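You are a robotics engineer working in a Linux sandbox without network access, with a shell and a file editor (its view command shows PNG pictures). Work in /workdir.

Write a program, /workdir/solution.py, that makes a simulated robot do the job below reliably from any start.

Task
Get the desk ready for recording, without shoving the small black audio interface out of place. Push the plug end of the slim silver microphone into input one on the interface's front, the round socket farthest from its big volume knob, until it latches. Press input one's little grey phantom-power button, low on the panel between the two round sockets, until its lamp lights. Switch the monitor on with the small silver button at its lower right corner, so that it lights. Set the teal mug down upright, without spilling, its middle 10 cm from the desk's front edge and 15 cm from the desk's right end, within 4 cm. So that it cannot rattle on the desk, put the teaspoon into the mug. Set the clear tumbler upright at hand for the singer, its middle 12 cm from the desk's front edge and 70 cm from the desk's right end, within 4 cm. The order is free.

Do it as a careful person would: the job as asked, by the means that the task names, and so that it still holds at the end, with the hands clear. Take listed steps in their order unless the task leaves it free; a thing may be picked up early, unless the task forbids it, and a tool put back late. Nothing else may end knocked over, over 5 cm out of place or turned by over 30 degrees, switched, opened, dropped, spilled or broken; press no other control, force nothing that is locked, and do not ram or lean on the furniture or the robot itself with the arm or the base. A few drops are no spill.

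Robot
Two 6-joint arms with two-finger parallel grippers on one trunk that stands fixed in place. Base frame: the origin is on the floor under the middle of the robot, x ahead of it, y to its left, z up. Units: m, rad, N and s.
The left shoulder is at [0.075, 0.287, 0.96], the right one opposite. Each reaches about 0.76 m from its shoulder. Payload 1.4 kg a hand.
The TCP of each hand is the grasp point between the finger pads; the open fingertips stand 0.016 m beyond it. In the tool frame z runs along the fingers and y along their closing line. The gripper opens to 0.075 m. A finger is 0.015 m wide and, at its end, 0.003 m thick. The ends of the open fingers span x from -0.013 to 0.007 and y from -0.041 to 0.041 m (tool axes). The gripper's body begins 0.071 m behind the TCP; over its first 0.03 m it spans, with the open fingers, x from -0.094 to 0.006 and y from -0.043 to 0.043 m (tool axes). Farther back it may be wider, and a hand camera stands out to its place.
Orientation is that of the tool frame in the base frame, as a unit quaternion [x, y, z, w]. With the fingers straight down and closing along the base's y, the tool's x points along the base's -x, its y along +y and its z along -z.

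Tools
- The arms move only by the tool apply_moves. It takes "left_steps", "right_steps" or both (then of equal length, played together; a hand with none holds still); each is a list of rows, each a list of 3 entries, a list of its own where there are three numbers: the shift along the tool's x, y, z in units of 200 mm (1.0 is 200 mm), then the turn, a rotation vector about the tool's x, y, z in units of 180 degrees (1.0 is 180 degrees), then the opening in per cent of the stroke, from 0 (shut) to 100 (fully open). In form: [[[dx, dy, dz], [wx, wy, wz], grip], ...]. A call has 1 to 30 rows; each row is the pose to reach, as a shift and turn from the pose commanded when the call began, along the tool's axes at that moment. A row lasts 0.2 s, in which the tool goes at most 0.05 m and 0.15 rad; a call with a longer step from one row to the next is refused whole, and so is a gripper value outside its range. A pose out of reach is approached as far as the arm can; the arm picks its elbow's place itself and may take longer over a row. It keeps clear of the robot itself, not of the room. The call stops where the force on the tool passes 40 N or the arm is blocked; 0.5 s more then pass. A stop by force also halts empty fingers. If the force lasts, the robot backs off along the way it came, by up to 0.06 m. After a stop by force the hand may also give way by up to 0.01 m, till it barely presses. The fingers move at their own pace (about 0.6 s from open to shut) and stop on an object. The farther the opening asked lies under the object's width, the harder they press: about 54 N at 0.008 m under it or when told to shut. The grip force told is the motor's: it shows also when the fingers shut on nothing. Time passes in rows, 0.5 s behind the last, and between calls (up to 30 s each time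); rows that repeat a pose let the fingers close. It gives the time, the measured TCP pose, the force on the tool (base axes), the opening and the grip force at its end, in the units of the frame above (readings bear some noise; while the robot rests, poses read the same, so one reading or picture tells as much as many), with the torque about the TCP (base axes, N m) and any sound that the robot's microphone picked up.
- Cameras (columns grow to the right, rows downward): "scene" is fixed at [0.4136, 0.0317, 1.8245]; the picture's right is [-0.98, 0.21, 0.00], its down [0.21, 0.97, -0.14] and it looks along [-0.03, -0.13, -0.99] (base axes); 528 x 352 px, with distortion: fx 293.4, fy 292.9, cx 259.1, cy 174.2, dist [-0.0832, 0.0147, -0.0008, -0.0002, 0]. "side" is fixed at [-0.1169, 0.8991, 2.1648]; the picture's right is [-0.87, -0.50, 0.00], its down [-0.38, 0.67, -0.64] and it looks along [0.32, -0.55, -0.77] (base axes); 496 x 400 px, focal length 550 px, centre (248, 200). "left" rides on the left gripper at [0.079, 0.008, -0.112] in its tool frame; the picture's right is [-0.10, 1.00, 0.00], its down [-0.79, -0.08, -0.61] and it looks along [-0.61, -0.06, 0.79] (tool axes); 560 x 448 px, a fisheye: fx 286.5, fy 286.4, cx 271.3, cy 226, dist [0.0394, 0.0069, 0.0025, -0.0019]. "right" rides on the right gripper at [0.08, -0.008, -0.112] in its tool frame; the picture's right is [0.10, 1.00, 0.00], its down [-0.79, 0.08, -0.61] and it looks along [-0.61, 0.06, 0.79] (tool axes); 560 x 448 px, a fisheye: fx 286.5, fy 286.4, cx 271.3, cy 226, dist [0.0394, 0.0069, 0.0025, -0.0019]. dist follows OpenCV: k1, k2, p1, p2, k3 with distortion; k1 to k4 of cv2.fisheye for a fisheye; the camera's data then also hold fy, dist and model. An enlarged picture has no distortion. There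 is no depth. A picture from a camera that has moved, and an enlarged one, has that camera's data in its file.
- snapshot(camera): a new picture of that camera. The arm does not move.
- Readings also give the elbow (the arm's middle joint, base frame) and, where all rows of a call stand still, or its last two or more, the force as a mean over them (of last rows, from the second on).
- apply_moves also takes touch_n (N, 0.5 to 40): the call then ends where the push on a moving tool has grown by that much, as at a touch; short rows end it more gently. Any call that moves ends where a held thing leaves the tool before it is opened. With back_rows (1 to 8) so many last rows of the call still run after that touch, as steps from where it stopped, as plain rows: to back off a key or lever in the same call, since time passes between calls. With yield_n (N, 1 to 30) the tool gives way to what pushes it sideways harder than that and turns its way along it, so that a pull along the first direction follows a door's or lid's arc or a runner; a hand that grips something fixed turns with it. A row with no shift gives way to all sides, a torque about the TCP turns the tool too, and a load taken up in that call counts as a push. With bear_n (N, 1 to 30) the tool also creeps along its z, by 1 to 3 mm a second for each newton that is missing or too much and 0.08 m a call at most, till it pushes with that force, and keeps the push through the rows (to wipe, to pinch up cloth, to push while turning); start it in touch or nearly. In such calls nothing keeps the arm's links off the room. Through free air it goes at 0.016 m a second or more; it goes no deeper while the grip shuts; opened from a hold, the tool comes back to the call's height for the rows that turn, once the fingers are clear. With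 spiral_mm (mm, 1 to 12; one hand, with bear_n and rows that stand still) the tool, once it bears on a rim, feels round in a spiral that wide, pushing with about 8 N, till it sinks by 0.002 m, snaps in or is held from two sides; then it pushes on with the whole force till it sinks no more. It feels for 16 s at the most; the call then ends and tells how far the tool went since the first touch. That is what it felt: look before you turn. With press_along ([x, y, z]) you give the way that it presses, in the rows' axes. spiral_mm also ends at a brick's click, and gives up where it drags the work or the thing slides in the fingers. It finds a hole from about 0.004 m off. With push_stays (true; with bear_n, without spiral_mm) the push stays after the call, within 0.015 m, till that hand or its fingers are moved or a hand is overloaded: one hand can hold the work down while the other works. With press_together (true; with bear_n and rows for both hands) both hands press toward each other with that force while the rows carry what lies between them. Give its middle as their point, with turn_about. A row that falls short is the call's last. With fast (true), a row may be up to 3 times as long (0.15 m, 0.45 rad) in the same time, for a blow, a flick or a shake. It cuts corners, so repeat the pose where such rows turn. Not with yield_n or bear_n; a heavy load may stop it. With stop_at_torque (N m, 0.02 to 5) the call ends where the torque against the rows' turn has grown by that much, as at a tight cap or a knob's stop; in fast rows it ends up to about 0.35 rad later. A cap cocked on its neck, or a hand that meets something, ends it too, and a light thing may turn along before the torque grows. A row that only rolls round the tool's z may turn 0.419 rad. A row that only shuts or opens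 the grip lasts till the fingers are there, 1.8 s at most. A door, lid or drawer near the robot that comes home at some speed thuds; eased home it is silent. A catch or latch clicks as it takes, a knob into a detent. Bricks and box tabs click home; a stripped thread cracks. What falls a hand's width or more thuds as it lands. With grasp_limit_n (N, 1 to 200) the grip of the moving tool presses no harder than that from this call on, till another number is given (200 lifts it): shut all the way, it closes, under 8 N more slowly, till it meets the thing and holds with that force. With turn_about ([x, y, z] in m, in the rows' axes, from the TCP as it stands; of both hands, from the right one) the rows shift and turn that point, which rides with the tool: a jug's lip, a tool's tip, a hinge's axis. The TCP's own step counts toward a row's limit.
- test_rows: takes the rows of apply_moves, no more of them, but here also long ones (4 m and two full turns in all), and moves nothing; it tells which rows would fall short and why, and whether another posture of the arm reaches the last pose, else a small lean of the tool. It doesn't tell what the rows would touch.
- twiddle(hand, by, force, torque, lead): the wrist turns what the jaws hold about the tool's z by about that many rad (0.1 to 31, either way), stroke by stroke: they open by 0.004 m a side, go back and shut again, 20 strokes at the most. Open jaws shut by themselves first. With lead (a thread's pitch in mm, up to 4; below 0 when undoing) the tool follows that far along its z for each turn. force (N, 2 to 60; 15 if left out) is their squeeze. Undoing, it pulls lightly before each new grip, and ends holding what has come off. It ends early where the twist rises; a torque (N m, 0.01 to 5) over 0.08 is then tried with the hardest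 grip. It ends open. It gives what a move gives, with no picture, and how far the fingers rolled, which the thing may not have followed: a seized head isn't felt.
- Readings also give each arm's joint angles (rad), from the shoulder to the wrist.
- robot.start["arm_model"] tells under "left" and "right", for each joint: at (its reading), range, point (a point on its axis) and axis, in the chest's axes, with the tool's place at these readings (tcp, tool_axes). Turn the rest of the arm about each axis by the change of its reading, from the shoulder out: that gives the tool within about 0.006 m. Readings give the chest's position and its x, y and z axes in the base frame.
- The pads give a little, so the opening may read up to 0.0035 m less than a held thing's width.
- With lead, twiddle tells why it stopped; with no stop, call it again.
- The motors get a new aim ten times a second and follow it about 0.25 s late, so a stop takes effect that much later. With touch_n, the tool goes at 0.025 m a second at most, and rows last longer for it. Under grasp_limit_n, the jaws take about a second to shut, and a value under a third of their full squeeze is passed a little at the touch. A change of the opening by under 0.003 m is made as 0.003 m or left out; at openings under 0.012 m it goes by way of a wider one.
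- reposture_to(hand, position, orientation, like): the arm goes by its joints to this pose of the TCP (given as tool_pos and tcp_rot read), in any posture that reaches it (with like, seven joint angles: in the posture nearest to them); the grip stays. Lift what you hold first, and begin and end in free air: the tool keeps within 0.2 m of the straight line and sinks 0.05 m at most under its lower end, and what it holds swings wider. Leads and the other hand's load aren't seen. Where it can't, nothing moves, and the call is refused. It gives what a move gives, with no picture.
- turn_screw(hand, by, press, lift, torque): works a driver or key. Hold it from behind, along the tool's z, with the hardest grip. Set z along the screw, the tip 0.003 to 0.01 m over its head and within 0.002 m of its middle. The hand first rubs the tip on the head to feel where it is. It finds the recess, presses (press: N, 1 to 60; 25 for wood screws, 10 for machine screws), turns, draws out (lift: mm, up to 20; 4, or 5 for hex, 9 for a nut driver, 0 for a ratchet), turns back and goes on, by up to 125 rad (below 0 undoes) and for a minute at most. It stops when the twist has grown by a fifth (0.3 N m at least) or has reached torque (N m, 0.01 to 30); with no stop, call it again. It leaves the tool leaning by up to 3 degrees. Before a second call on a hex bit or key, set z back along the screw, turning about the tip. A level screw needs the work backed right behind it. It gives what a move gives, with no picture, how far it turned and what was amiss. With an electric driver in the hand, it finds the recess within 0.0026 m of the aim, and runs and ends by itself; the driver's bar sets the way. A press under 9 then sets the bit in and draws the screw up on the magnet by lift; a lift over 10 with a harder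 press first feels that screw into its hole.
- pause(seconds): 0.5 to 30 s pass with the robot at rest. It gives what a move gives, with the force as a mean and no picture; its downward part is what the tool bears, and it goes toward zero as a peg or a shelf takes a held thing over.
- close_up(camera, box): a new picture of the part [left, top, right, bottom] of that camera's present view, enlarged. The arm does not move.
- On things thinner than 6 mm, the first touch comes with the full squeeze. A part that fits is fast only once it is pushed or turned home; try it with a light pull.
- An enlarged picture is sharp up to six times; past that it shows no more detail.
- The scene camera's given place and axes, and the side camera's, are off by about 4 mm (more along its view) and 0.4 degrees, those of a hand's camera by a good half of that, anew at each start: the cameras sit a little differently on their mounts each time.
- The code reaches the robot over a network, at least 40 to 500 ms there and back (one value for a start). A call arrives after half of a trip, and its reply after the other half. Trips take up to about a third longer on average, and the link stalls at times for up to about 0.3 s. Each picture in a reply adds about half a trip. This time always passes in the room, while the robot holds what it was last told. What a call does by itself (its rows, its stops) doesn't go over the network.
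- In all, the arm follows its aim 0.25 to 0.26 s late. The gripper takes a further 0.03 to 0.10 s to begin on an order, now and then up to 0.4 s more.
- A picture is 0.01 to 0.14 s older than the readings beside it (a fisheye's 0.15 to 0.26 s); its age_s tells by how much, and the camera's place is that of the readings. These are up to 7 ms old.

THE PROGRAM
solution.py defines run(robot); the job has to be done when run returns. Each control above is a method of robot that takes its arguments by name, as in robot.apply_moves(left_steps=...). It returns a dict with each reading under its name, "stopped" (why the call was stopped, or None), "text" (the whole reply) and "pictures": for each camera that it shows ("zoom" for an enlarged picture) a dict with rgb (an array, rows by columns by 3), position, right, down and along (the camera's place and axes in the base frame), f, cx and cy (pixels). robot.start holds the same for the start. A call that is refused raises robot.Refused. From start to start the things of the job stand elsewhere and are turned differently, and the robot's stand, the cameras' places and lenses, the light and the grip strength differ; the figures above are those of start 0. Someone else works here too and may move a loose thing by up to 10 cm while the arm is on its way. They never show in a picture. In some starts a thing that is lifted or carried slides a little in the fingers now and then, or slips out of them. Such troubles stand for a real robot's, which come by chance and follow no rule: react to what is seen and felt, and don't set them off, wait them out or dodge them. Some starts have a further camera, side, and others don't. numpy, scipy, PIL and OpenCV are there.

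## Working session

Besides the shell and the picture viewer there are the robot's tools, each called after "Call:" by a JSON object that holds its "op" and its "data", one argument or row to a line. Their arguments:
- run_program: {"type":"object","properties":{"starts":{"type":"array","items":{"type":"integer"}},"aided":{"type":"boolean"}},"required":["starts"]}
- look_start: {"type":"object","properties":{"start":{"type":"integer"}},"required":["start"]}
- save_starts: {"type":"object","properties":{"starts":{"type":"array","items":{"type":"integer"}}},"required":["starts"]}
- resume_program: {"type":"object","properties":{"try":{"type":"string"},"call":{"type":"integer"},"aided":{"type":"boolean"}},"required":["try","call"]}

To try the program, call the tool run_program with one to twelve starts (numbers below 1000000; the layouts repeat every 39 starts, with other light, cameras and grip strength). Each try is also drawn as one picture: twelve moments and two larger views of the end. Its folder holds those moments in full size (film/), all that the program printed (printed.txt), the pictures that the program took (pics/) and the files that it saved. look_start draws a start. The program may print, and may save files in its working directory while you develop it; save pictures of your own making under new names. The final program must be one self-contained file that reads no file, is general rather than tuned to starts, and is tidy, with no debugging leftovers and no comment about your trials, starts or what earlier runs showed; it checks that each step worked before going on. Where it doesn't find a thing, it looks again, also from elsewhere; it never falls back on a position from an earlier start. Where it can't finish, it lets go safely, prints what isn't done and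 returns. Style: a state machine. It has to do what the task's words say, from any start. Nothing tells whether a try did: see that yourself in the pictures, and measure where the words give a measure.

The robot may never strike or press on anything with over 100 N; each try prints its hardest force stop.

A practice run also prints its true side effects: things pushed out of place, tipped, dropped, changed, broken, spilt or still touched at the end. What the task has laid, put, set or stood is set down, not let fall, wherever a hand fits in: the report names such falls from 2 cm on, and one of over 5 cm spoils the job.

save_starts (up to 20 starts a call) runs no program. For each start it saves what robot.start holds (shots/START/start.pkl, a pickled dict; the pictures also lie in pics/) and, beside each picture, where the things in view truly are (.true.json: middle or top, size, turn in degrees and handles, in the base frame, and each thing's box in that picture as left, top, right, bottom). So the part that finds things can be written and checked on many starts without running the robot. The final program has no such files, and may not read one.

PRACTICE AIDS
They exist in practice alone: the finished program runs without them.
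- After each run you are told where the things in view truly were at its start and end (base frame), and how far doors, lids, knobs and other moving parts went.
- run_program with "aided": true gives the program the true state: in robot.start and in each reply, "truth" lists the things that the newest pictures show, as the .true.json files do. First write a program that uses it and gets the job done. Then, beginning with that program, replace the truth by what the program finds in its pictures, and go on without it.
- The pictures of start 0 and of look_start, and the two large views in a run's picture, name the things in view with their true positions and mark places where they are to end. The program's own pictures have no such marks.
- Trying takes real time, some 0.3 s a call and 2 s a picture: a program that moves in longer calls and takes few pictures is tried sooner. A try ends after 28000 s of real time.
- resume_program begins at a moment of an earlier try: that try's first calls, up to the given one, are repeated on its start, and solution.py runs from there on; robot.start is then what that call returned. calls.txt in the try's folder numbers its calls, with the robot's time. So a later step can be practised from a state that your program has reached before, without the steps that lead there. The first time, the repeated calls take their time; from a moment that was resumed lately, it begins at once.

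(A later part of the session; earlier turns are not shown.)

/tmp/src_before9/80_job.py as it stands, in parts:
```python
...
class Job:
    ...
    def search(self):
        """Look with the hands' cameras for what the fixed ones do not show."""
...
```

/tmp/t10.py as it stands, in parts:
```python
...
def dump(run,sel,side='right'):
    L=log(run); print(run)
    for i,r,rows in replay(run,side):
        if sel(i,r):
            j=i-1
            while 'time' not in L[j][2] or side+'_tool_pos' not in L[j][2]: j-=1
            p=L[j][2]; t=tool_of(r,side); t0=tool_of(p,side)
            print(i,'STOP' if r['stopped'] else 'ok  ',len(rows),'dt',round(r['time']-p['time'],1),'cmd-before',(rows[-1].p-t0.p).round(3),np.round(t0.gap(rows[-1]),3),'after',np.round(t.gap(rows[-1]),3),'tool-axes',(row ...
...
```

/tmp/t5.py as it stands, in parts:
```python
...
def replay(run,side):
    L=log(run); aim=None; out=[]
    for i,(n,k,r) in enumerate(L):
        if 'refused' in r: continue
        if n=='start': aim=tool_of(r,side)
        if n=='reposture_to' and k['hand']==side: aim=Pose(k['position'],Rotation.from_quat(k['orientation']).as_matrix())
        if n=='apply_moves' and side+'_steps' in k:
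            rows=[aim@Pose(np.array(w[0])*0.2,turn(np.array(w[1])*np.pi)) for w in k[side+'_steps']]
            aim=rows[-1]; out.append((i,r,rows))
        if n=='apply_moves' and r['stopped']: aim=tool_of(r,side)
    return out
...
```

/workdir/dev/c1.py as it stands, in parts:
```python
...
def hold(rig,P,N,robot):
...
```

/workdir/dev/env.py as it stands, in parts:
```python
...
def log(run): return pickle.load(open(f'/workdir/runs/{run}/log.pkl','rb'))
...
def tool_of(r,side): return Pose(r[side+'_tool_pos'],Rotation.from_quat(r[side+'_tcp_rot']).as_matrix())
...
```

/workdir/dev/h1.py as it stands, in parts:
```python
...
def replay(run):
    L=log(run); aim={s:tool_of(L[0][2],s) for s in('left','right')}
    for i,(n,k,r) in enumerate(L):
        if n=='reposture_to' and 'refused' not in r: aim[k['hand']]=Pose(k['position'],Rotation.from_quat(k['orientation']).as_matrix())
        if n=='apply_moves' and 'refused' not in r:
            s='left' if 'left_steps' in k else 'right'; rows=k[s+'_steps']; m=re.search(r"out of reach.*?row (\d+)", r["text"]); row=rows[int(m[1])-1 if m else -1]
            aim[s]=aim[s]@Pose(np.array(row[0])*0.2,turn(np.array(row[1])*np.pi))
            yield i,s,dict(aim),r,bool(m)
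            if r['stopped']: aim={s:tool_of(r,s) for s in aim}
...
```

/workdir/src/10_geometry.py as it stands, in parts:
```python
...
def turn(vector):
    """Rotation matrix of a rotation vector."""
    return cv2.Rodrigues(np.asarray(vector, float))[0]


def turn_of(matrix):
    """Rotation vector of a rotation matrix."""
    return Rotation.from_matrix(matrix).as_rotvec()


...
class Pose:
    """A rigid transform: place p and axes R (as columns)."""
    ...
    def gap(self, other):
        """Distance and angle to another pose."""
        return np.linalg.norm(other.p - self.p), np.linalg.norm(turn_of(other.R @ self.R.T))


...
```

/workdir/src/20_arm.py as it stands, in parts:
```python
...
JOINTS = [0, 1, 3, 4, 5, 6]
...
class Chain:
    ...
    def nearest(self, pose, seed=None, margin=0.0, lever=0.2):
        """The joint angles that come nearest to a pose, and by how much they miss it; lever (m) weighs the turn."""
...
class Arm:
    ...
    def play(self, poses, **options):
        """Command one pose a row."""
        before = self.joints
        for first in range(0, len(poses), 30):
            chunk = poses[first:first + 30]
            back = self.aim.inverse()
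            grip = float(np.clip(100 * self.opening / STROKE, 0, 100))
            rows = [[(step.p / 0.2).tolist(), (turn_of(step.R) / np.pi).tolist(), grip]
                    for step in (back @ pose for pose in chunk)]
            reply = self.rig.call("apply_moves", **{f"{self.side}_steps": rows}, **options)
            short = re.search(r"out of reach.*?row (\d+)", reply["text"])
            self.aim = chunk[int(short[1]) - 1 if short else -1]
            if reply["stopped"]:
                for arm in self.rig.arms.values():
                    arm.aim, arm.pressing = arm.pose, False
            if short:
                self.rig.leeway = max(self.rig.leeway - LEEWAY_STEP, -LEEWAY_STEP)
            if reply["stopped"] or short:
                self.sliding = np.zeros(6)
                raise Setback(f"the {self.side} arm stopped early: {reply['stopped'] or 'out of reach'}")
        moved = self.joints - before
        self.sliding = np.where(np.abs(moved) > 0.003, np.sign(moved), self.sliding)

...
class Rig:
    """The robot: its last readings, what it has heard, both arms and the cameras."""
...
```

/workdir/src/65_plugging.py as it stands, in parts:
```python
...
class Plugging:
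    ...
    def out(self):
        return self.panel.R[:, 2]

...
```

```bash
cd /workdir; cat dev/env.py dev/p1.py dev/p3.py
```

```text
import pickle,glob,json,sys,time
def note(*a): pass
for _f in sorted(glob.glob("/workdir/src/[1-8]*.py")): exec(compile(open(_f).read(),_f,"exec"))
np.set_printoptions(precision=4, suppress=True, linewidth=200); D=np.radians
def log(run): return pickle.load(open(f'/workdir/runs/{run}/log.pkl','rb'))
def pic(r): return Picture(list(r['pictures'].values())[0])
def tagged(run,tag): return [pic(r) for n,k,r in log(run) if r.get('tag')==tag]
def truth(r): return {t['name']:t for t in r.get('truth',[])}
def flat(p,pose,a0,a1,b0,b1,s):
    A,B=np.meshgrid(np.arange(a0,a1,1/s),np.arange(b1,b0,-1/s))
    im=p.sample(p.pixel(pose(np.stack([A,B,0*A],-1)/1e3))).copy()
    return im
def ticks(im,a0,a1,b0,b1,s,step=10):
    im=im.copy()
    for A in range(int(np.ceil(a0/step)*step),int(a1),step): x=int((A-a0)*s); cv2.putText(im,str(A),(x+1,10),0,0.35,(255,255,0)); cv2.line(im,(x,0),(x,14),(255,255,0))
    for B in range(int(np.ceil(b0/step)*step),int(b1),step): y=int((b1-B)*s); cv2.putText(im,str(B),(0,y),0,0.35,(255,255,0)); cv2.line(im,(0,y),(14,y),(255,255,0))
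    return im
def show(rows,name='a'):
    rows=[np.hstack([cv2.copyMakeBorder(i,0,max(j.shape[0] for j in r)-i.shape[0],0,0,0) for i in r]) if isinstance(r,list) else r for r in rows]
    W=max(r.shape[1] for r in rows); cv2.imwrite(f'/workdir/view/{name}.png',np.vstack([cv2.copyMakeBorder(r,0,0,0,W-r.shape[1],0) for r in rows])[:,:,::-1])
def grid(ims,cols,name='a'): show([ims[i:i+cols] for i in range(0,len(ims),cols)],name)
def true_panel(T):
    g=T['audio interface']; a=heading(np.radians(g['yaw'])); R=turn(a*np.radians(g['tilt']-90))@np.c_[a,EZ,np.cross(a,EZ)]
    return Pose(np.array(g['centre'])-R@[0.0895,0.0005,-0.0645],R)
def true_bezel(T):
    o=np.array(T['desk front']['top'])-[0.385,0.25,0.728]
    return Pose(o+[0.722,0.135,0.868],turn(-EZ*0.195)@np.c_[-EY,EZ,-EX])
def overlay(p,pose,edges_of,im=None,k=1):
    im=(p.rgb.copy() if k==1 else cv2.resize(p.rgb,None,fx=k,fy=k,interpolation=cv2.INTER_CUBIC)) if im is None else im
    for line,_,_ in edges_of(pose.inverse()(p.pose.p)):
        for q in p.pixel(pose(line)):
            if np.all(np.abs(q)<5000): cv2.circle(im,tuple(np.round(((q+0.5)*k-0.5)).astype(int)),1,(0,255,0),-1)
    return im
def tool_of(r,side): return Pose(r[side+'_tool_pos'],Rotation.from_quat(r[side+'_tcp_rot']).as_matrix())
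def withtool(run,side):
    last=None
    for i,(n,k,r) in enumerate(log(run)):
        if 'left_tool_pos' in r: last=r
        if n in('snapshot','close_up') and k['camera']==side: yield i,r.get('tag'),pic(r),tool_of(last,side),last[side+'_gripper_width']
def true_mic(T):
    return Pose(np.array(T['condenser microphone']['centre'])+[0.08,0,0],np.c_[EZ,EY,-EX])
def layout(s):
    T={}
    for f in sorted(glob.glob(f'/workdir/shots/{s%39}/pics/*.true.json')):
        for t in json.load(open(f))['things']: T.setdefault(t['name'],t)
    return T
S=[3,5,6,10,14,17,24,26,27,30,33,36]
def ortho(ps,z,g):
    P=Pose([0.42,0,z],np.c_[-EY,EX,EZ]); out=None
    for p in ps:
        f,seen=flattened(p,P,560,290,g)
        out=f*seen[...,None] if out is None else np.where(seen[...,None],f,out)
    return out
def true_pose(T,th):
    if th is MUG:
        t=T['mug']; h=heading(D(t['yaw'])); return Pose(np.r_[(np.array(t['centre'])-0.019*h)[:2],0.823],turn(EZ*D(t['yaw'])))
    if th is TUMBLER: return Pose(np.r_[T['tumbler']['centre'][:2],0.82],np.eye(3))
    if th is SPOON: return Pose(T['teaspoon']['centre'],turn(EZ*D(T['teaspoon']['yaw'])))
    if th is MIC: return Pose(T['condenser microphone']['centre'],np.eye(3))
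    t=T['audio interface']; return Pose(t['centre'],turn(EZ*D(t['yaw']+90)))
def P_(run,i):
    n,k,r=log(run)[i]; return Picture(list(r['pictures'].values())[0])
exec(open('dev/env.py').read())
def setup(s):
    st=pickle.load(open(f'shots/{s}/start.pkl','rb'))
    class Rb: start=st
    rig=Rig(Rb); T=layout(s); desk=Desk(); X,Y,_=T['desk front']['top']; desk.corner=level_pose(X-0.13,Y-0.67,0)
    for th in (MUG,TUMBLER,SPOON,MIC,INTERFACE): desk.places[th]=upright(true_pose(T,th),th)
    return rig,desk
def tilt(tool): return (round(np.degrees(np.arcsin(-tool.R[2,0]))),round(np.degrees(np.arcsin(tool.R[2,1]))))
if __name__=='__main__':
  for s in range(39):
    rig,desk=setup(s); t=time.time(); g=dipping_grip(desk,rig.right,desk.places[SPOON])
    if g: o=f"dip {tilt(g)}"
    else:
        p=plan_turning(rig,desk); o="NONE" if p is None else f"turn {p[0].side[0]} {tilt(p[1])} d{flat_distance(p[2].p,desk.places[SPOON].p):.2f} a{np.degrees(p[2].gap(desk.places[SPOON])[1]):.0f} low{low_way(desk,p[0],SPOON,p[1].inverse(),desk.places[SPOON],p[2]) is not None:d}"
    G=handle_grip(-0.038,np.pi,-15,0).inverse(); sw=lambda r: r and round(np.degrees(r[0]-rig.right.outward(desk.places[MUG].p)))
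    m=desk.places[MUG]; d0=sw(plan_dipping(desk,rig.right,G)); sp=desk.places.pop(SPOON)
    pm=plan_vessel(desk,rig.right,MUG,desk.goal(MUG)); desk.places[MUG]=Pose(desk.goal(MUG),m.R); d1=sw(plan_dipping(desk,rig.right,G)); fr=desk.room(SPOON,sp); del desk.places[MIC]
    pt=plan_vessel(desk,rig.left,TUMBLER,desk.goal(TUMBLER))
    print(s,o,'| mug',pm and (tilt(pm[0]),pm[1]),d0,d1,round(fr*1e3),'| tum',pt and (tilt(pt[0]),pt[1]),round(time.time()-t,1))
exec(open('dev/p1.py').read().split("if __name__")[0])
import types
# dry run of the job's planners with a map error
def dry(s,err):
    rig,desk=setup(s); sh=np.r_[err,0]; desk.corner=desk.corner.shifted(sh); desk.places={k:v.shifted(sh) for k,v in desk.places.items()}
    J=Job.__new__(Job); J.rig,J.desk,J.tries,J.missing,J.phantom_on,J.monitor_on=rig,desk,Counter(),[],False,False
    o=[]; G=globals()
    J.look=J.look_past_hand=J.check_spoon=lambda: J.choose; J.clear_away=lambda:None
    def dip(rig,desk,p): desk.places[SPOON]=dipped(desk.places[MUG],p[2])
    def tn(rig,desk,p): desk.places[SPOON]=p[2]; o.append('turn')
    def mv(rig,desk,v,p):
        if v is MUG and desk.spoon_in_mug(): desk.places[SPOON]=p[2]@desk.places[MUG].inverse()@desk.places[SPOON]
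        desk.places[v]=p[2]
        if not desk.at_goal(v) or not J.phantom_on and v is TUMBLER: o.append('room'+v.name[4:7])
    def shf(rig,desk,p): desk.places[MIC]=p[2]; o.append('shift')
    def ph(rig,desk,p): rig.heard='click'; o.append('ph%d/%d/%d'%tuple(round(np.degrees(v)) for v in (np.arccos(-p[0].R[2,2]),p[1].gap(Pose(p[1].p,p[0].R))[1],bearing(p[0].R[:,2]))))
    def pl(*a): desk.places[MIC]=plug_pose(desk.panel(),SEATED)
    def mon(rig,desk):
        f=monitor_fingering(desk,rig.left,true_bezel(layout(s))); q,m=rig.left.chain.nearest(f.at(true_bezel(layout(s)),-0.002))
        if q[2]<0.9: o.append(f'mon{q[2]:.2f}')
        return True
    class Stop(Exception): pass
    def trav(goal,*a,**k): 
        o.append(f'y{np.degrees(bearing(goal.R[:,2])):.0f}'); raise Stop
    def steady(rig,desk):
        rig.right.travel=trav
        with suppress(Stop): real_steady(rig,desk)
        rig.right.pressing=True
    G.update(dip_spoon=dip,turn_spoon=tn,move_vessel=mv,shift_microphone=shf,press_phantom=ph,plug_microphone=pl,switch_monitor_on=mon,steady_interface=steady)
    state=J.choose
    for _ in range(60):
        try:
            if desk.plugged(): rig.right.pressing=False
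            state=state()
            if state==J.finish: break
        except NoWay as e:
            if rig.leeway<MOST_LEEWAY: rig.leeway+=LEEWAY_STEP; o.append('+'+state.__name__[:9])
            else: o.append('FAIL '+str(e)); break
    return ' '.join(o)
real_steady=steady_interface
if __name__=='__main__':
  for s in map(int,sys.argv[2:]) if sys.argv[2:] else range(39):
    t=time.time(); print(s,dry(s,eval(sys.argv[1])),f'{time.time()-t:.0f}s',end=' | ',flush=True)
```

```bash
cd /workdir; ls runs | tail -30; for r in runs/047* runs/048* runs/049*; do echo $r; grep -a -E "case|no " $r/notes.txt | cut -c1-260; done
```

```text
041_start58
041_start59
041_start60
041_start61
041_start62
041_start63
041_start64
042_start53
043_start53
044_start53
045_start19
045_start50
045_start58
045_start97
046_start100
046_start136
046_start65
046_start66
046_start67
046_start68
046_start69
046_start70
046_start71
046_start89
046_start92
046_start96
047_start100
047_start136
048_start136
049_start136
runs/047_start100
runs/047_start136
runs/048_start136
#36 t62 case 45 51 38 8 [0.089 0.233] [-0.002 0.076 0.033 0.127 0.04 -0.019] [0.341 1.148 1.103 0.024 1.181 0.364] [-3.85, -0.66, 8.82] [ 34.5 19.7 -55.4] <box [0.654, -0.056, 0.762] y-84.0 t83>
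#46 t82 case 45 51 0 6 [0.052 0.127] [0.001 0.049 0.022 0.056 0.002 0.001] [ 0.385 1.073 1.162 0.09  1.264 -0.272] [-4.08, -1.8, 6.28] [ 48.4 22.5 -49.3] <box [0.655, -0.057, 0.761] y-84.0 t82>
#58 t103 case 45 51 20 8 [0.077 0.194] [-0.001 0.076 0.022 0.097 0.024 -0.007] [0.363 1.103 1.145 0.048 1.223 0.077] [-1.47, -0.45, 8.59] [ 40.5 20.8 -50.1] <box [0.654, -0.057, 0.762] y-84.0 t83>
#70 t124 case 45 51 55 8 [0.078 0.205] [ 0.004 0.072 0.025 0.111 0.03 -0.014] [ 0.312 1.121 1.178 -0.015 1.196 0.655] [3.64, 1.23, 8.13] [ 45.9 20.4 -52.1] <box [0.656, -0.058, 0.761] y-84.0 t81>
#82 t145 case 30 45 38 8 [0.075 0.189] [-0.004 0.064 0.035 0.09  0.014 -0.015] [0.403 1.111 1.087 0.168 1.453 0.565] [-0.59, -0.08, 8.04] [ 35.6 19.2 -49.1] <box [0.654, -0.057, 0.762] y-84.0 t84>
#93 t165 case 30 45 0 6 [0.056 0.149] [-0.001 0.053 0.011 0.085 -0.009 0.005] [ 0.44  1.106 1.065 0.183 1.498 -0.067] [5.6, 3.17, 5.41] [ 45.5 21.2 -53.7] <box [0.655, -0.058, 0.761] y-84.0 t82>
#104 t185 case 55 58 38 8 [0.072 0.19 ] [ 0.006 0.08  0.005 0.107 0.038 -0.01 ] [ 0.286 1.138 1.164 -0.05  1.   0.267] [0.22, -0.08, 8.44] [ 47.2 22.8 -47.5] <box [0.655, -0.058, 0.761] y-84.0 t82>
#115 t205 case 45 51 38 8 [0.074 0.188] [-0.002 0.062 0.036 0.092 0.03 -0.016] [0.347 1.121 1.126 0.069 1.208 0.381] [-1.39, -0.03, 8.31] [ 36.5 19.9 -46.4] <box [0.654, -0.058, 0.762] y-84.0 t84>
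runs/049_start136
#39 t67   !  stopped in row 5 (right hand): the arm was blocked (hand on something outside); the commanded pose is now the measured one ['glide', 'aim_joints', 'case', 'main']
#39 t67 case [0.41 0.  0.728] 40 42 0 2 13 [0.102 0.32 ] [-0.002 0.08  0.039 0.201 -0.  -0.007] [ 0.7 0.7 2.2 -0.5 1.6 -0. ] [-0.7, 0.4, 14.7]
#56 t96   !  stopped in row 5 (right hand): the arm was blocked (hand on something outside); the commanded pose is now the measured one ['glide', 'aim_joints', 'case', 'main']
#56 t96 case [0.5  0.03 0.728] 40 42 0 2 13 [0.099 0.28 ] [-0.003 0.085 0.047 0.148 -0.008 0.005] [ 0.6 0.9 1.7 -0.1 1.5 -0.1] [-0.2, -0.1, 15.3]
#71 t122   !  stopped in row 5 (right hand): the arm was blocked (hand on something outside); the commanded pose is now the measured one ['glide', 'aim_joints', 'case', 'main']
#71 t122 case [0.55 0.07 0.728] 40 44 0 2 9 [0.081 0.212] [0.001 0.07 0.034 0.108 0.001 0.006] [ 0.6 1.1 1.3 0.  1.5 -0. ] [0.2, 0.1, 10.9]
#86 t150   !  stopped in row 5 (right hand): the arm was blocked (hand on something outside); the commanded pose is now the measured one ['glide', 'aim_joints', 'case', 'main']
#86 t150 case [ 0.599 -0.026 0.778] 45 35 38 2 13 [0.095 0.243] [-0.002 0.096 0.059 0.085 0.049 -0.011] [0.372 1.105 1.008 0.503 1.337 0.314] [2.6, 1.0, 13.9]
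#102 t174   !  stopped in row 3 (right hand): the arm was blocked (hand on something outside); the commanded pose is now the measured one ['glide', 'aim_joints', 'case', 'main']
#102 t174 case [ 0.642 -0.021 0.778] 45 51 38 0 7 [0.07 0.185] [ 0.   0.07  0.012 0.103 0.019 -0.004] [0.325 1.134 1.129 0.029 1.236 0.351] [-0.5, 0.3, 6.8]
#118 t199   !  stopped in row 5 (right hand): the arm was blocked (hand on something outside); the commanded pose is now the measured one ['glide', 'aim_joints', 'case', 'main']
#118 t199 case [ 0.647 -0.071 0.778] 45 51 38 2 7 [0.068 0.172] [-0.   0.062 0.029 0.085 0.02 -0.013] [0.234 1.1  1.192 0.02 1.167 0.292] [1.9, 1.3, 7.3]
#134 t224   !  stopped in row 5 (right hand): the arm was blocked (hand on something outside); the commanded pose is now the measured one ['glide', 'aim_joints', 'case', 'main']
#134 t224 case [ 0.642 -0.021 0.778] 45 51 38 2 7 [0.073 0.194] [ 0.003 0.062 0.029 0.104 0.028 -0.007] [0.325 1.143 1.123 0.013 1.233 0.364] [-2.5, -1.0, 8.7]
```

```bash
cd /workdir; cat src/60_buttons.py; cat dev/logger.py; cat tools/c.py tools/n.sh
```

```text
# ---------------------------------------------------------------- buttons

PHANTOM_OPENING = 0.055
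PAST_THE_CLICK = (1.0, 2.0)                       # N more, which take a button to the end of its travel


class Fingering:
    """How a hand meets a face's button: its turn, the point of it that touches (in tool axes),
    and the least gap at which it is clear of the face's other controls and can still see it."""

    def __init__(self, face, R, tip, standoff):
        self.face, self.R, self.tip, self.standoff = face, R, np.asarray(tip, float), standoff

    def at(self, pose, gap):
        """The tool's pose with that point so far before the button of a face at a pose."""
        return Pose(pose(self.face.button + gap * EZ) - self.R @ self.tip, self.R)


def look_at_face(rig, arm, face, pose, reach=25, spread=0.15, play=0.05):
    picture = rig.close_up(arm.side, pose(np.array(face.middle) / 1000), face.extent + reach / 2000)
    return face.find(picture, pose, reach, spread, play), picture


def press(rig, arm, fingering, pose, forces):
    """Line the finger up before a button by sight, press it home and draw straight back."""
    face, tip, standoff = fingering.face, fingering.tip, fingering.standoff
    arm.step_to(fingering.at(pose, standoff + 0.012))
    pose = look_at_face(rig, arm, face, pose, 12, 0.07)[0]
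    inward = -pose.R[:, 2]
    arm.line_up(fingering.at(pose, standoff), inward, tip, 0.002)
    pose = look_at_face(rig, arm, face, pose, 10, 0.07)[0]
    note("gap", (pose.inverse()(arm.pose(tip)) - face.button) * 1e3)
    if np.linalg.norm(arm.miss(fingering.at(pose, standoff), tip, inward)) > 0.001:
        arm.line_up(fingering.at(pose, standoff), inward, tip, 0.001)

    def push(force):
        arm.lean(force * inward, arm.pose(tip), fingering.at(pose, -0.0012), speed=0.02)
        note("press", force, (pose.inverse()(arm.pose(tip)) - face.button) * 1e3, tr("box"))

    try:
        for force in forces:
            push(force)
            if "click" in rig.heard:
                for more in PAST_THE_CLICK:
                    push(force + more)
                break
    finally:
        arm.draw_back(fingering.at(pose, standoff + 0.015))
        note("out", (pose.inverse()(arm.pose(tip)) - face.button) * 1e3)


def plan_phantom(desk, arm):
    """A fingering, a pose to look from, and one to come from that keeps clear of the hand on the lid; or None.

    The open hand lies on its side and presses with its lower finger, which passes under the gain knob.
    Where the robot's body is in the way, it points more steeply until it is near the panel.
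    """
    panel, tip = desk.panel(), [0.0015, PHANTOM_OPENING / 2 - 0.0003, TIP[2]]
    for strictly, dip, pitch, swing in product((True, False), (0, 8, 14), (70, 65), (-14, -20, -26, -8)):
        yaw = bearing(-panel.R[:, 2]) + swing * DEGREE
        fingering, coming = (Fingering(PANEL, tool_turn(yaw, (pitch - less) * DEGREE, -90 * DEGREE), tip, 0.013)
                             for less in (0, dip))
        near = [fingering.at(panel, 0.0), fingering.at(panel, 0.035)]
        far = [coming.at(panel, 0.045).shifted(0.01 * EZ), coming.at(panel, 0.04).shifted(0.03 * EZ - 0.06 * panel.R[:, 0])]
        if arm.reaches(*near, strictly=strictly) and arm.reaches(*far, strictly=True) and all(
                desk.clearance(pose(hand_shape(PHANTOM_OPENING)), (INTERFACE,)) > 0.008 for pose in near + far):
            note("phantom", dip, pitch, swing)
            return fingering, *far
    return None


def press_phantom(rig, desk, plan):
    arm, panel, (fingering, lookout, gate) = rig.left, desk.panel(), plan
    arm.opening = PHANTOM_OPENING
    arm.travel(gate)
    try:
        arm.follow([lookout], speed=0.08, rest=2)
        panel = look_at_face(rig, arm, PANEL, panel, 35, 0.2, 0.15)[0]
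        press(rig, arm, fingering, panel, (0, 0.8, 1.6, 2.4))
        note("pic", rig.close_up(arm.side, panel([0.04, 0, 0]), 0.07), tr("box"))
    finally:
        arm.glide(gate, speed=0.08)


def find_bezel(rig, desk, arm):
    """Look along the back of the desk for the monitor's lower right corner."""
    for along, height in ((0.6, 0.15), (0.6, 0.25), (0.8, 0.15), (0.4, 0.15)):
        wall = desk.corner @ Pose([0.45, along, height], turn(EZ * BEZEL.curl) @ np.c_[-EY, EZ, -EX])
        lookout = desk.corner @ Pose([0.24, along, height + 0.08], tool_turn(0, 55 * DEGREE))
        if arm.reaches(lookout):
            arm.travel(lookout)
            with suppress(Setback):
                picture = rig.close_up(arm.side, wall([[-0.15, -0.08, 0], [0.15, 0.08, 0]]))
                return BEZEL.find(picture, wall, 130, 0.3, 0.08)
    raise Setback(f"{BEZEL.name} is not in sight")


def monitor_fingering(desk, arm, bezel):
    """The shut fingers point at the button nearly level, so that the camera under them can see it."""
    tilted, level = (Fingering(BEZEL, tool_turn(bearing(-bezel.R[:, 2]), pitch * DEGREE), TIP, 0.028) for pitch in (84, 90))
    fingering = tilted if arm.reaches(tilted.at(bezel, -0.02)) else level
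    if min(desk.hand_room(fingering.at(bezel, gap), 0.0) for gap in (0.0, 0.065)) < 0.008:
        raise Setback(f"something is in the way of {BEZEL.name}")
    return fingering


def switch_monitor_on(rig, desk):
    """Press the monitor's button unless its lamp is lit. Gives whether the lamp is lit then."""
    arm = rig.left
    arm.opening = 0.0
    bezel = find_bezel(rig, desk, arm)
    note("bezel", (bezel.p - desk.corner.p) * 1e3)
    fingering = monitor_fingering(desk, arm, bezel)
    arm.follow([fingering.at(bezel, 0.065)], speed=0.12, rest=2)
    try:
        bezel, picture = look_at_face(rig, arm, BEZEL, bezel, 35, 0.2)
        note("bezel", (bezel.p - desk.corner.p) * 1e3)
        if not BEZEL.lit(picture, bezel):
            rig.heard = ""
            with arm.stretched():
                press(rig, arm, fingering, bezel, (0, 1, 2, 3, 4, 6))
            arm.step_to(fingering.at(bezel, 0.065))
            bezel, picture = look_at_face(rig, arm, BEZEL, bezel)
    finally:
        arm.glide(arm.aim.shifted(0.07 * bezel.R[:, 2] + 0.03 * EZ))
    return BEZEL.lit(picture, bezel)


import pickle,inspect,traceback,time as _time
_L=None; _NOTES=[]
class _Logged:
    def __init__(s,robot): s._r=robot; s.start=robot.start; s.Refused=robot.Refused; s.log=[('start',{},robot.start)]; s.T={}; s.T.update(truth(robot.start)); s.t=0
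    def __getattr__(s,name):
        f=getattr(s._r,name)
        def g(**k):
            try: r=f(**k)
            except s.Refused as e: note('REFUSED',name,str(e)[:200]); s.log.append((name,k,{'refused':str(e)})); raise
            st=[fr.function for fr in inspect.stack(0)[1:9]]
            q=dict(r); q['by']=st; s.T.update(truth(r)); s.t=r.get('time',s.t)
            if name not in('close_up','snapshot'): q.pop('pictures',None)
            s.log.append((name,k,q))
            if r.get('heard') or r.get('stopped'): note('  !',r.get('heard',''),r.get('stopped') or '',st[2:6])
            return r
        return g
def truth(r): return {t['name']:t for t in r.get('truth',[])}
np.set_printoptions(precision=3, suppress=True, linewidth=200)
D=np.radians
def true_pose(T,th):
    if th is MUG:
        t=T['mug']; h=heading(D(t['yaw'])); return Pose(np.r_[(np.array(t['centre'])-0.019*h)[:2],0.823],turn(EZ*D(t['yaw'])))
    if th is TUMBLER: return Pose(np.r_[T['tumbler']['centre'][:2],0.82],np.eye(3))
    if th is SPOON: return Pose(T['teaspoon']['centre'],turn(EZ*D(T['teaspoon']['yaw'])))
    if th is MIC: return Pose(T['condenser microphone']['centre'],np.eye(3))
    t=T['audio interface']; return Pose(t['centre'],turn(EZ*D(t['yaw']+90)))
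_N={'mug':'mug','tum':'tumbler','spoon':'teaspoon','mic':'condenser microphone','box':'audio interface'}
def tr(n):
    t=_L.T.get(_N.get(n,n)) if _L else None
    return t and f"<{n} {t.get('centre')} y{t.get('yaw')} t{t.get('tilt')}>"
def _fmt(a):
    if isinstance(a,Picture): return ''
    if isinstance(a,Thing): return a.name[4:]
    if isinstance(a,Pose): return f"{a.p.round(3)}y{np.degrees(bearing(a.R[:,0])):.0f}"
    if isinstance(a,np.ndarray): return str(a.round(1) if np.abs(a).max()>1.5 else a.round(4)).replace('  ',' ')
    if isinstance(a,float): return f"{a:.3g}"
    return str(a)
def note(*a):
    if _L is None: return
    if isinstance(a[0],str) and a[0]=='survey' and a[3] is not None:
        try: Q=true_pose(_L.T,a[2]); a=a+('err',(a[3].p-Q.p)[:2]*1e3,round(np.degrees(wrap(bearing(a[3].R[:,0])-bearing(Q.R[:,0])))))
        except KeyError: pass
    if isinstance(a[0],str) and a[0]=='corner' and 'desk front' in _L.T: X,Y,_=_L.T['desk front']['top']; a=a+('err',(a[2].p[:2]-[X-0.13,Y-0.67])*1e3)
    _NOTES.append(f"#{len(_L.log)-1} t{_L.t:.0f} "+' '.join(map(_fmt,a)))
def run(robot):
    global _L
    _L=_Logged(robot); t0=_time.time()
    try: main(_L)
    except Exception: _NOTES.append(traceback.format_exc()); print(_NOTES[-1][-300:])
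    finally:
        note('end real',_time.time()-t0,'cpu',_time.process_time())
        pickle.dump(_L.log,open('log.pkl','wb')); open('notes.txt','w').write('\n'.join(_NOTES)+'\n')
def begin(robot,things=None):
    rig=Rig(robot); desk=Desk()
    for a in rig.arms.values(): a.settle_at(a.pose)
    for a in rig.arms.values(): a.park(); calibrate(rig,a)
    survey(desk,things or (INTERFACE,MUG,TUMBLER,SPOON,MIC),fixed_views(rig))
    if 'desk front' in robot.T: X,Y,_=robot.T['desk front']['top']; note('corner err',(desk.corner.p[:2]-[X-0.13,Y-0.67])*1e3,desk.corner)
    return rig,desk
import sys,pickle,numpy as np,re
# c.py run first last side
L=pickle.load(open(f'/workdir/runs/{sys.argv[1]}/log.pkl','rb')); side=sys.argv[4]
for i in range(int(sys.argv[2]),int(sys.argv[3])+1):
    n,k,r=L[i]
    if n in('close_up','snapshot'): continue
    if 'refused' in r: print(i,n,r['refused'][:200]); continue
    extra=' '.join(l for l in r['text'].split('\n') if not re.match(r'(time|left_|right_|chest|truth)',l))[:int(sys.argv[5]) if len(sys.argv)>5 else 0]
    print(i,r['by'][2:5],len(k.get(side+'_steps',[])),r[side+'_tool_pos'],r[side+'_wrist_force'],r[side+'_moment'],[r[side+'_joint angles'][j] for j in (0,1,3,4,5,6)],extra)
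#!/bin/bash
# n.sh RUN [grep-pattern]
grep -v '^ *[~^]' /workdir/runs/$1/notes.txt | grep -v ' find \| cal \| survey scene' | cut -c1-${W:-170}
```

```bash
cd /workdir; cat /tmp/t5.py; cat > /tmp/t9.py <<'E'
exec(open('dev/p1.py').read().split("if __name__")[0])
def replay(run,side='right'):
    L=log(run); aim={s:tool_of(L[0][2],s) for s in('left','right')}; last=L[0][2]
    class Rb: start=L[0][2]
    rig=Rig(Rb); ch=rig.arms[side].chain; ch.low[2]=0
    for i,(n,k,r) in enumerate(L):
        if 'refused' in r: continue
        if n=='reposture_to': aim[k['hand']]=Pose(k['position'],Rotation.from_quat(k['orientation']).as_matrix())
        if n=='apply_moves':
            s='left' if 'left_steps' in k else 'right'; rows=k[s+'_steps']; m=re.search(r"out of reach.*?row (\d+)", r["text"]); row=rows[int(m[1])-1 if m else -1]
            a0=aim[s]
            aim[s]=aim[s]@Pose(np.array(row[0])*0.2,turn(np.array(row[1])*np.pi))
            if s==side:
                P=tool_of(r if not r['stopped'] else last,s); q=np.array((r if not r['stopped'] else last)[s+'_joint angles'])[JOINTS]; qa=ch.nearest(aim[s],q)[0]
                if P.gap(aim[s])[0]>0.05 and (not r['stopped'] or 'blocked' in r['stopped']): yield i,bool(r['stopped']),P,aim[s],q,qa,r[s+'_wrist_force'],len(rows),r['time']-last['time']
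            if r['stopped']: aim={s:tool_of(r,s) for s in aim}
        if 'left_tool_pos' in r: last=r
import os
rows=[]
for run in sorted(os.listdir('runs')):
    if run[:3] in('036','037','041','045','046','047','048','049') and os.path.exists(f'runs/{run}/log.pkl'):
        for x in replay(run): rows.append((run,*x))
pickle.dump([(r[0],r[1],r[2],r[3].p,r[3].R,r[4].p,r[4].R,*r[5:]) for r in rows],open('/tmp/hold.pkl','wb'))
print(len(rows),sum(r[2] for r in rows))
E
python3 /tmp/t9.py
```

```text
exec(open('/workdir/dev/env.py').read())
def replay(run,side):
    L=log(run); aim=None; out=[]
    for i,(n,k,r) in enumerate(L):
        if 'refused' in r: continue
        if n=='start': aim=tool_of(r,side)
        if n=='reposture_to' and k['hand']==side: aim=Pose(k['position'],Rotation.from_quat(k['orientation']).as_matrix())
        if n=='apply_moves' and side+'_steps' in k:
            rows=[aim@Pose(np.array(w[0])*0.2,turn(np.array(w[1])*np.pi)) for w in k[side+'_steps']]
            aim=rows[-1]; out.append((i,r,rows))
        if n=='apply_moves' and r['stopped']: aim=tool_of(r,side)
    return out
if __name__=='__main__':
  for s in (54,55,56,57,58,61,59,60,62,63,64):
    prev=None
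    for i,r,rows in replay(f'041_start{s}','right'):
        if 'bear_on_lid' in r['by'] and prev is not None and 'bear_on_lid' in prev['by']:
            t=tool_of(r,'right'); d,a=t.gap(rows[-1]); q=[r['right_joint angles'][j] for j in JOINTS]
            print(s,i,len(rows),round(d,3),round(a,3),(rows[-1].p-t.p).round(3),'yaw',round(np.degrees(bearing(t.R[:,2]))),np.round(q,2),r['right_wrist_force'],bool(r['stopped']), round(tool_of(prev,'right').gap(rows[-1])[0],3)); break
        prev=r
252 105
```

```bash
cd /workdir; cat > /tmp/t10.py <<'E'
exec(open('dev/env.py').read())
R=pickle.load(open('/tmp/hold.pkl','rb'))
F={}
def feats(r):
    run,i,st,p,Rm,pa,Ra,q,qa,f,n,dt=r
    d=pa-p; w=turn_of(Ra@Rm.T)
    return dict(pos=np.linalg.norm(d),dx=d[0],dy=d[1],dz=-d[2],rot=np.linalg.norm(w),ax=pa[0],ay=pa[1],az=-pa[2],**{f'l{j}':(qa-q)[j] for j in range(6)},**{f'qa{j}':qa[j] for j in range(6)},**{f'-qa{j}':-qa[j] for j in range(6)},reach=np.linalg.norm(pa-[0.075,-0.287,0.96]))
X=[feats(r) for r in R]; y=np.array([r[2] for r in R])
keys=list(X[0]); A=np.array([[x[k] for k in keys] for x in X])
for j,k in enumerate(keys):
    v=A[:,j]; best=max((np.mean((v>t)==y),t) for t in v)
    print(k,'acc %.2f t %.3f'%best,'ok max %.3f'%v[~y].max(),'stop min %.3f'%v[y].min())
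o=np.argsort(A[:,keys.index('reach')])
seen=set()
for j in o:
    key=(R[j][0],R[j][2],round(X[j]['reach'],2))
    if key in seen or X[j]['reach']<0.62: continue
    seen.add(key); print(R[j][0],R[j][1],'STOP' if y[j] else '    ',' '.join(f"{k}{X[j][k]:.3f}" for k in('reach','pos','rot','qa1','qa2','az')))
E
python3 /tmp/t10.py | cut -c1-120 | head -130
```

```text
pos acc 0.87 t 0.102 ok max 0.116 stop min 0.077
dx acc 0.58 t 0.016 ok max 0.016 stop min -0.077
dy acc 0.58 t -0.001 ok max -0.001 stop min -0.064
dz acc 0.86 t 0.082 ok max 0.096 stop min 0.064
rot acc 0.85 t 0.281 ok max 0.320 stop min 0.182
ax acc 0.58 t 0.609 ok max 0.609 stop min 0.325
ay acc 0.60 t -0.035 ok max 0.034 stop min -0.100
az acc 0.84 t -0.700 ok max -0.671 stop min -0.726
l0 acc 0.85 t 0.006 ok max 0.091 stop min -0.024
l1 acc 0.86 t 0.085 ok max 0.104 stop min 0.065
l2 acc 0.87 t 0.050 ok max 0.057 stop min 0.026
l3 acc 0.78 t 0.136 ok max 0.202 stop min 0.067
l4 acc 0.63 t 0.056 ok max 0.145 stop min -0.023
l5 acc 0.58 t 0.097 ok max 0.097 stop min -0.030
qa0 acc 0.58 t 0.712 ok max 0.712 stop min 0.233
qa1 acc 0.77 t 1.230 ok max 1.288 stop min 0.799
qa2 acc 0.59 t 2.225 ok max 2.225 stop min 0.982
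qa3 acc 0.69 t 0.334 ok max 1.470 stop min -0.323
qa4 acc 0.65 t 1.116 ok max 1.579 stop min 1.034
qa5 acc 0.60 t 0.070 ok max 0.640 stop min -0.276
-qa0 acc 0.58 t 1.796 ok max 1.796 stop min -0.710
-qa1 acc 0.58 t -0.378 ok max -0.378 stop min -1.320
-qa2 acc 0.58 t -0.981 ok max -0.981 stop min -2.249
-qa3 acc 0.58 t 0.353 ok max 0.353 stop min -0.584
-qa4 acc 0.58 t -0.931 ok max -0.931 stop min -1.574
-qa5 acc 0.58 t 0.381 ok max 0.381 stop min -0.641
reach acc 0.61 t 0.579 ok max 0.629 stop min 0.440
046_start89 184      reach0.620 pos0.091 rot0.244 qa11.227 qa21.044 az-0.727
046_start136 493      reach0.621 pos0.066 rot0.178 qa11.257 qa20.994 az-0.728
048_start136 113      reach0.622 pos0.052 rot0.120 qa11.168 qa21.134 az-0.744
049_start136 101      reach0.623 pos0.070 rot0.185 qa11.204 qa21.140 az-0.721
047_start136 39      reach0.625 pos0.062 rot0.164 qa11.237 qa21.013 az-0.736
048_start136 34      reach0.626 pos0.067 rot0.176 qa11.202 qa21.117 az-0.731
046_start136 174      reach0.626 pos0.066 rot0.172 qa11.237 qa21.032 az-0.733
046_start89 183      reach0.629 pos0.064 rot0.167 qa11.203 qa21.025 az-0.752
```

```bash
cd /workdir; cat > /tmp/t11.py <<'E'
exec(open('/tmp/t10.py').read().split("for j,k in enumerate")[0])
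from scipy.optimize import linprog
from itertools import combinations
A=np.c_[A,[r[3] for r in R],[r[7] for r in R],[r[10] for r in R],[r[11] for r in R]]; keys+=['px','py','pz']+[f'q{j}' for j in range(6)]+['n','dt']
use=[j for j,k in enumerate(keys) if k[0]!='-' and k!='dt']
Z=(A-A.mean(0))/A.std(0); s=np.where(y,1,-1); n=len(y); out=[]
for m in (2,):
  for c in combinations(use,m):
    M=np.c_[Z[:,c],np.ones(n)]
    r=linprog(np.r_[np.zeros(m+1),np.ones(n)],A_ub=np.c_[-s[:,None]*M,-np.eye(n)],b_ub=-np.ones(n),bounds=[(None,None)]*(m+1)+[(0,None)]*n)
    w=r.x[:m+1]; out.append((r.fun,int(np.sum(np.sign(M@w)!=s)),[keys[j] for j in c],w[:m]/A.std(0)[list(c)]))
for o in sorted(out,key=lambda o:o[0])[:8]: print(o)
seen=set()
for j in np.argsort(A[:,keys.index('pos')]):
    key=(R[j][0],R[j][2],round(X[j]['pos'],2))
    if key in seen or X[j]['pos']<0.075: continue
    seen.add(key); print(R[j][0][1:3],R[j][0][9:],R[j][1],'STOP' if y[j] else '    ',' '.join(f"{X[j][k]*1e3:.0f}" for k in('pos','rot','dx','dy','dz','ax','ay','az')),R[j][10],round(R[j][11],1),np.round(R[j][9][2]))
E
python3 /tmp/t11.py | cut -c1-120 | head -130
```

```text
(23.945663379537187, 8, ['dz', 'l4'], array([ 399.2008, -135.6019]))
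(27.519032089116266, 9, ['dz', 'l5'], array([364.7661, 342.3509]))
(36.402032576288725, 15, ['l1', 'l4'], array([188.4648, -63.7089]))
(43.765782255869865, 13, ['pos', 'l4'], array([196.1608, -83.5424]))
(49.73032555477862, 18, ['l1', 'l5'], array([149.5761, 133.6066]))
(53.58598336513494, 19, ['dx', 'l3'], array([-323.7553,  -62.1573]))
(57.29357660337415, 22, ['dx', 'l5'], array([-172.7672,   88.5476]))
(59.78758729260407, 26, ['dx', 'l4'], array([-153.6606,  -28.081 ]))
48 136 81      75 189 -37 -21 62 585 -36 -725 8 2.4 7.0
46 100 308      75 196 -36 -22 62 538 3 -722 10 2.7 9.0
46 96 487      77 204 -38 -22 63 542 0 -719 10 2.6 10.0
37 47 107      77 203 -33 -29 63 506 -98 -725 12 3.1 13.0
48 136 46 STOP 77 182 -43 -10 64 582 -40 -726 8 2.9 0.0
46 68 108      78 219 -32 -31 64 506 -97 -726 8 2.2 14.0
41 55 122      78 215 -34 -31 64 502 -94 -725 12 3.1 12.0
46 71 186      79 226 -40 -32 61 456 -54 -733 8 2.2 12.0
36 9 173      79 236 -41 -32 60 452 -52 -725 8 2.4 11.0
49 136 84      80 203 -42 -24 64 538 -66 -718 4 1.6 13.0
37 46 106      83 225 -38 -31 67 496 -54 -726 12 3.1 12.0
46 66 110      83 229 -38 -33 66 492 -52 -720 8 2.3 12.0
41 61 263      84 237 -34 -38 66 528 -12 -722 15 3.9 12.0
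47 136 43      84 228 -41 -23 70 589 -41 -717 8 3.4 8.0
47 100 43      84 226 -39 -29 69 534 13 -719 4 1.5 9.0
41 53 170      84 243 -39 -38 65 443 -6 -725 13 3.6 11.0
46 96 262 STOP 85 236 -38 -34 67 527 -11 -721 10 3.2 -0.0
36 10 231      85 248 -40 -39 64 426 -2 -725 9 2.4 12.0
41 53 231      85 243 -39 -39 65 444 -8 -725 13 3.5 12.0
36 9 231      86 254 -45 -35 64 440 -35 -713 4 1.7 14.0
48 136 115 STOP 86 206 -46 -14 71 574 -32 -715 4 2.1 0.0
49 136 37      87 267 -52 -46 52 348 -54 -684 5 1.8 13.0
37 52 141      87 243 -40 -33 70 506 -48 -723 13 3.6 12.0
46 96 279 STOP 87 235 -44 -26 71 528 -17 -713 10 3.1 -0.0
46 92 172      88 249 -40 -40 68 445 -7 -722 9 2.5 13.0
37 49 199      88 253 -43 -37 68 454 -12 -722 13 3.3 13.0
46 100 171      88 236 -41 -31 72 539 1 -717 8 2.2 10.0
49 136 118 STOP 89 214 -47 -17 73 593 -100 -709 5 2.2 -0.0
48 136 35      89 233 -43 -23 74 586 -39 -712 8 2.4 9.0
46 96 230      89 245 -43 -30 72 540 -0 -714 8 2.2 10.0
41 57 277 STOP 89 231 -39 -32 74 530 -14 -720 15 4.3 1.0
46 100 124 STOP 90 259 -39 -39 71 526 -7 -719 8 2.8 0.0
46 65 109      91 245 -42 -30 75 541 -96 -714 9 2.4 12.0
46 89 184      91 244 -41 -28 76 591 -32 -727 8 2.3 9.0
46 136 109      92 246 -46 -27 75 581 -46 -712 8 2.4 10.0
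47 100 47      93 253 -42 -34 76 526 17 -710 4 2.3 10.0
37 51 106      94 252 -42 -34 77 538 -93 -712 14 3.4 13.0
46 136 251      95 257 -50 -24 77 573 -54 -704 8 2.4 10.0
49 136 85      95 243 -51 -30 75 528 -72 -707 5 1.7 14.0
46 96 206 STOP 95 256 -48 -31 76 526 -4 -712 10 3.1 0.0
47 136 44 STOP 96 239 -50 -19 79 579 -36 -708 4 2.1 -0.0
49 136 134 STOP 96 236 -49 -22 79 587 -54 -701 5 2.2 1.0
46 136 151 STOP 96 250 -49 -22 79 582 -46 -710 9 3.1 -1.0
46 69 104      96 253 -35 -39 80 499 7 -717 9 2.4 14.0
41 61 161 STOP 96 252 -51 -27 77 524 -7 -721 15 4.5 0.0
41 64 163      96 258 -46 -31 79 542 -88 -711 14 3.5 14.0
41 56 105      97 262 -47 -30 80 549 -95 -713 14 3.5 13.0
46 100 207 STOP 98 272 -50 -31 78 527 -8 -707 10 3.2 0.0
41 54 104      98 272 -42 -37 81 532 -48 -714 15 3.6 12.0
41 63 143      99 263 -43 -36 81 534 -53 -703 14 3.7 14.0
48 136 36 STOP 101 254 -53 -19 83 576 -35 -702 4 2.1 -2.0
41 62 106      101 273 -47 -36 81 532 -43 -709 15 3.8 12.0
41 58 121 STOP 101 271 -53 -29 81 561 -49 -710 17 4.9 -0.0
47 100 48      102 273 -46 -38 82 517 22 -702 4 1.4 13.0
46 67 109      104 281 -47 -37 85 537 -55 -700 10 2.8 13.0
37 45 137      105 286 -50 -37 84 536 -48 -707 15 3.6 12.0
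49 136 86 STOP 111 278 -62 -36 85 517 -78 -696 5 2.3 -0.0
47 100 52 STOP 112 288 -56 -33 91 507 26 -694 4 2.8 0.0
46 96 435 STOP 112 296 -59 -34 89 516 -17 -693 10 3.1 -0.0
41 57 343 STOP 112 278 -57 -29 92 520 -17 -693 14 4.1 0.0
46 100 232 STOP 112 297 -59 -33 90 513 -14 -695 10 3.2 0.0
36 11 136      113 294 -52 -34 94 549 -38 -703 11 2.9 14.0
41 57 444 STOP 115 300 -61 -30 93 518 -16 -691 15 4.2 -0.0
46 89 185      116 306 -52 -39 96 572 -38 -704 8 2.4 11.0
46 100 387 STOP 116 301 -60 -35 93 517 -6 -692 10 3.1 0.0
46 96 305 STOP 116 308 -62 -34 92 513 -21 -690 10 3.1 -1.0
49 136 56 STOP 117 327 -72 -53 75 413 -37 -662 5 2.2 0.0
41 61 227 STOP 118 303 -61 -30 97 528 -9 -701 15 4.4 1.0
46 136 110 STOP 123 330 -66 -33 98 561 -53 -689 8 2.9 0.0
46 136 468 STOP 125 338 -69 -30 100 558 -52 -682 8 2.9 0.0
41 61 144 STOP 125 324 -68 -32 101 520 -7 -695 16 4.5 1.0
41 58 394 STOP 127 325 -71 -28 102 550 -42 -682 16 4.7 1.0
41 58 143 STOP 135 349 -77 -26 108 558 -53 -685 17 4.9 -0.0
```

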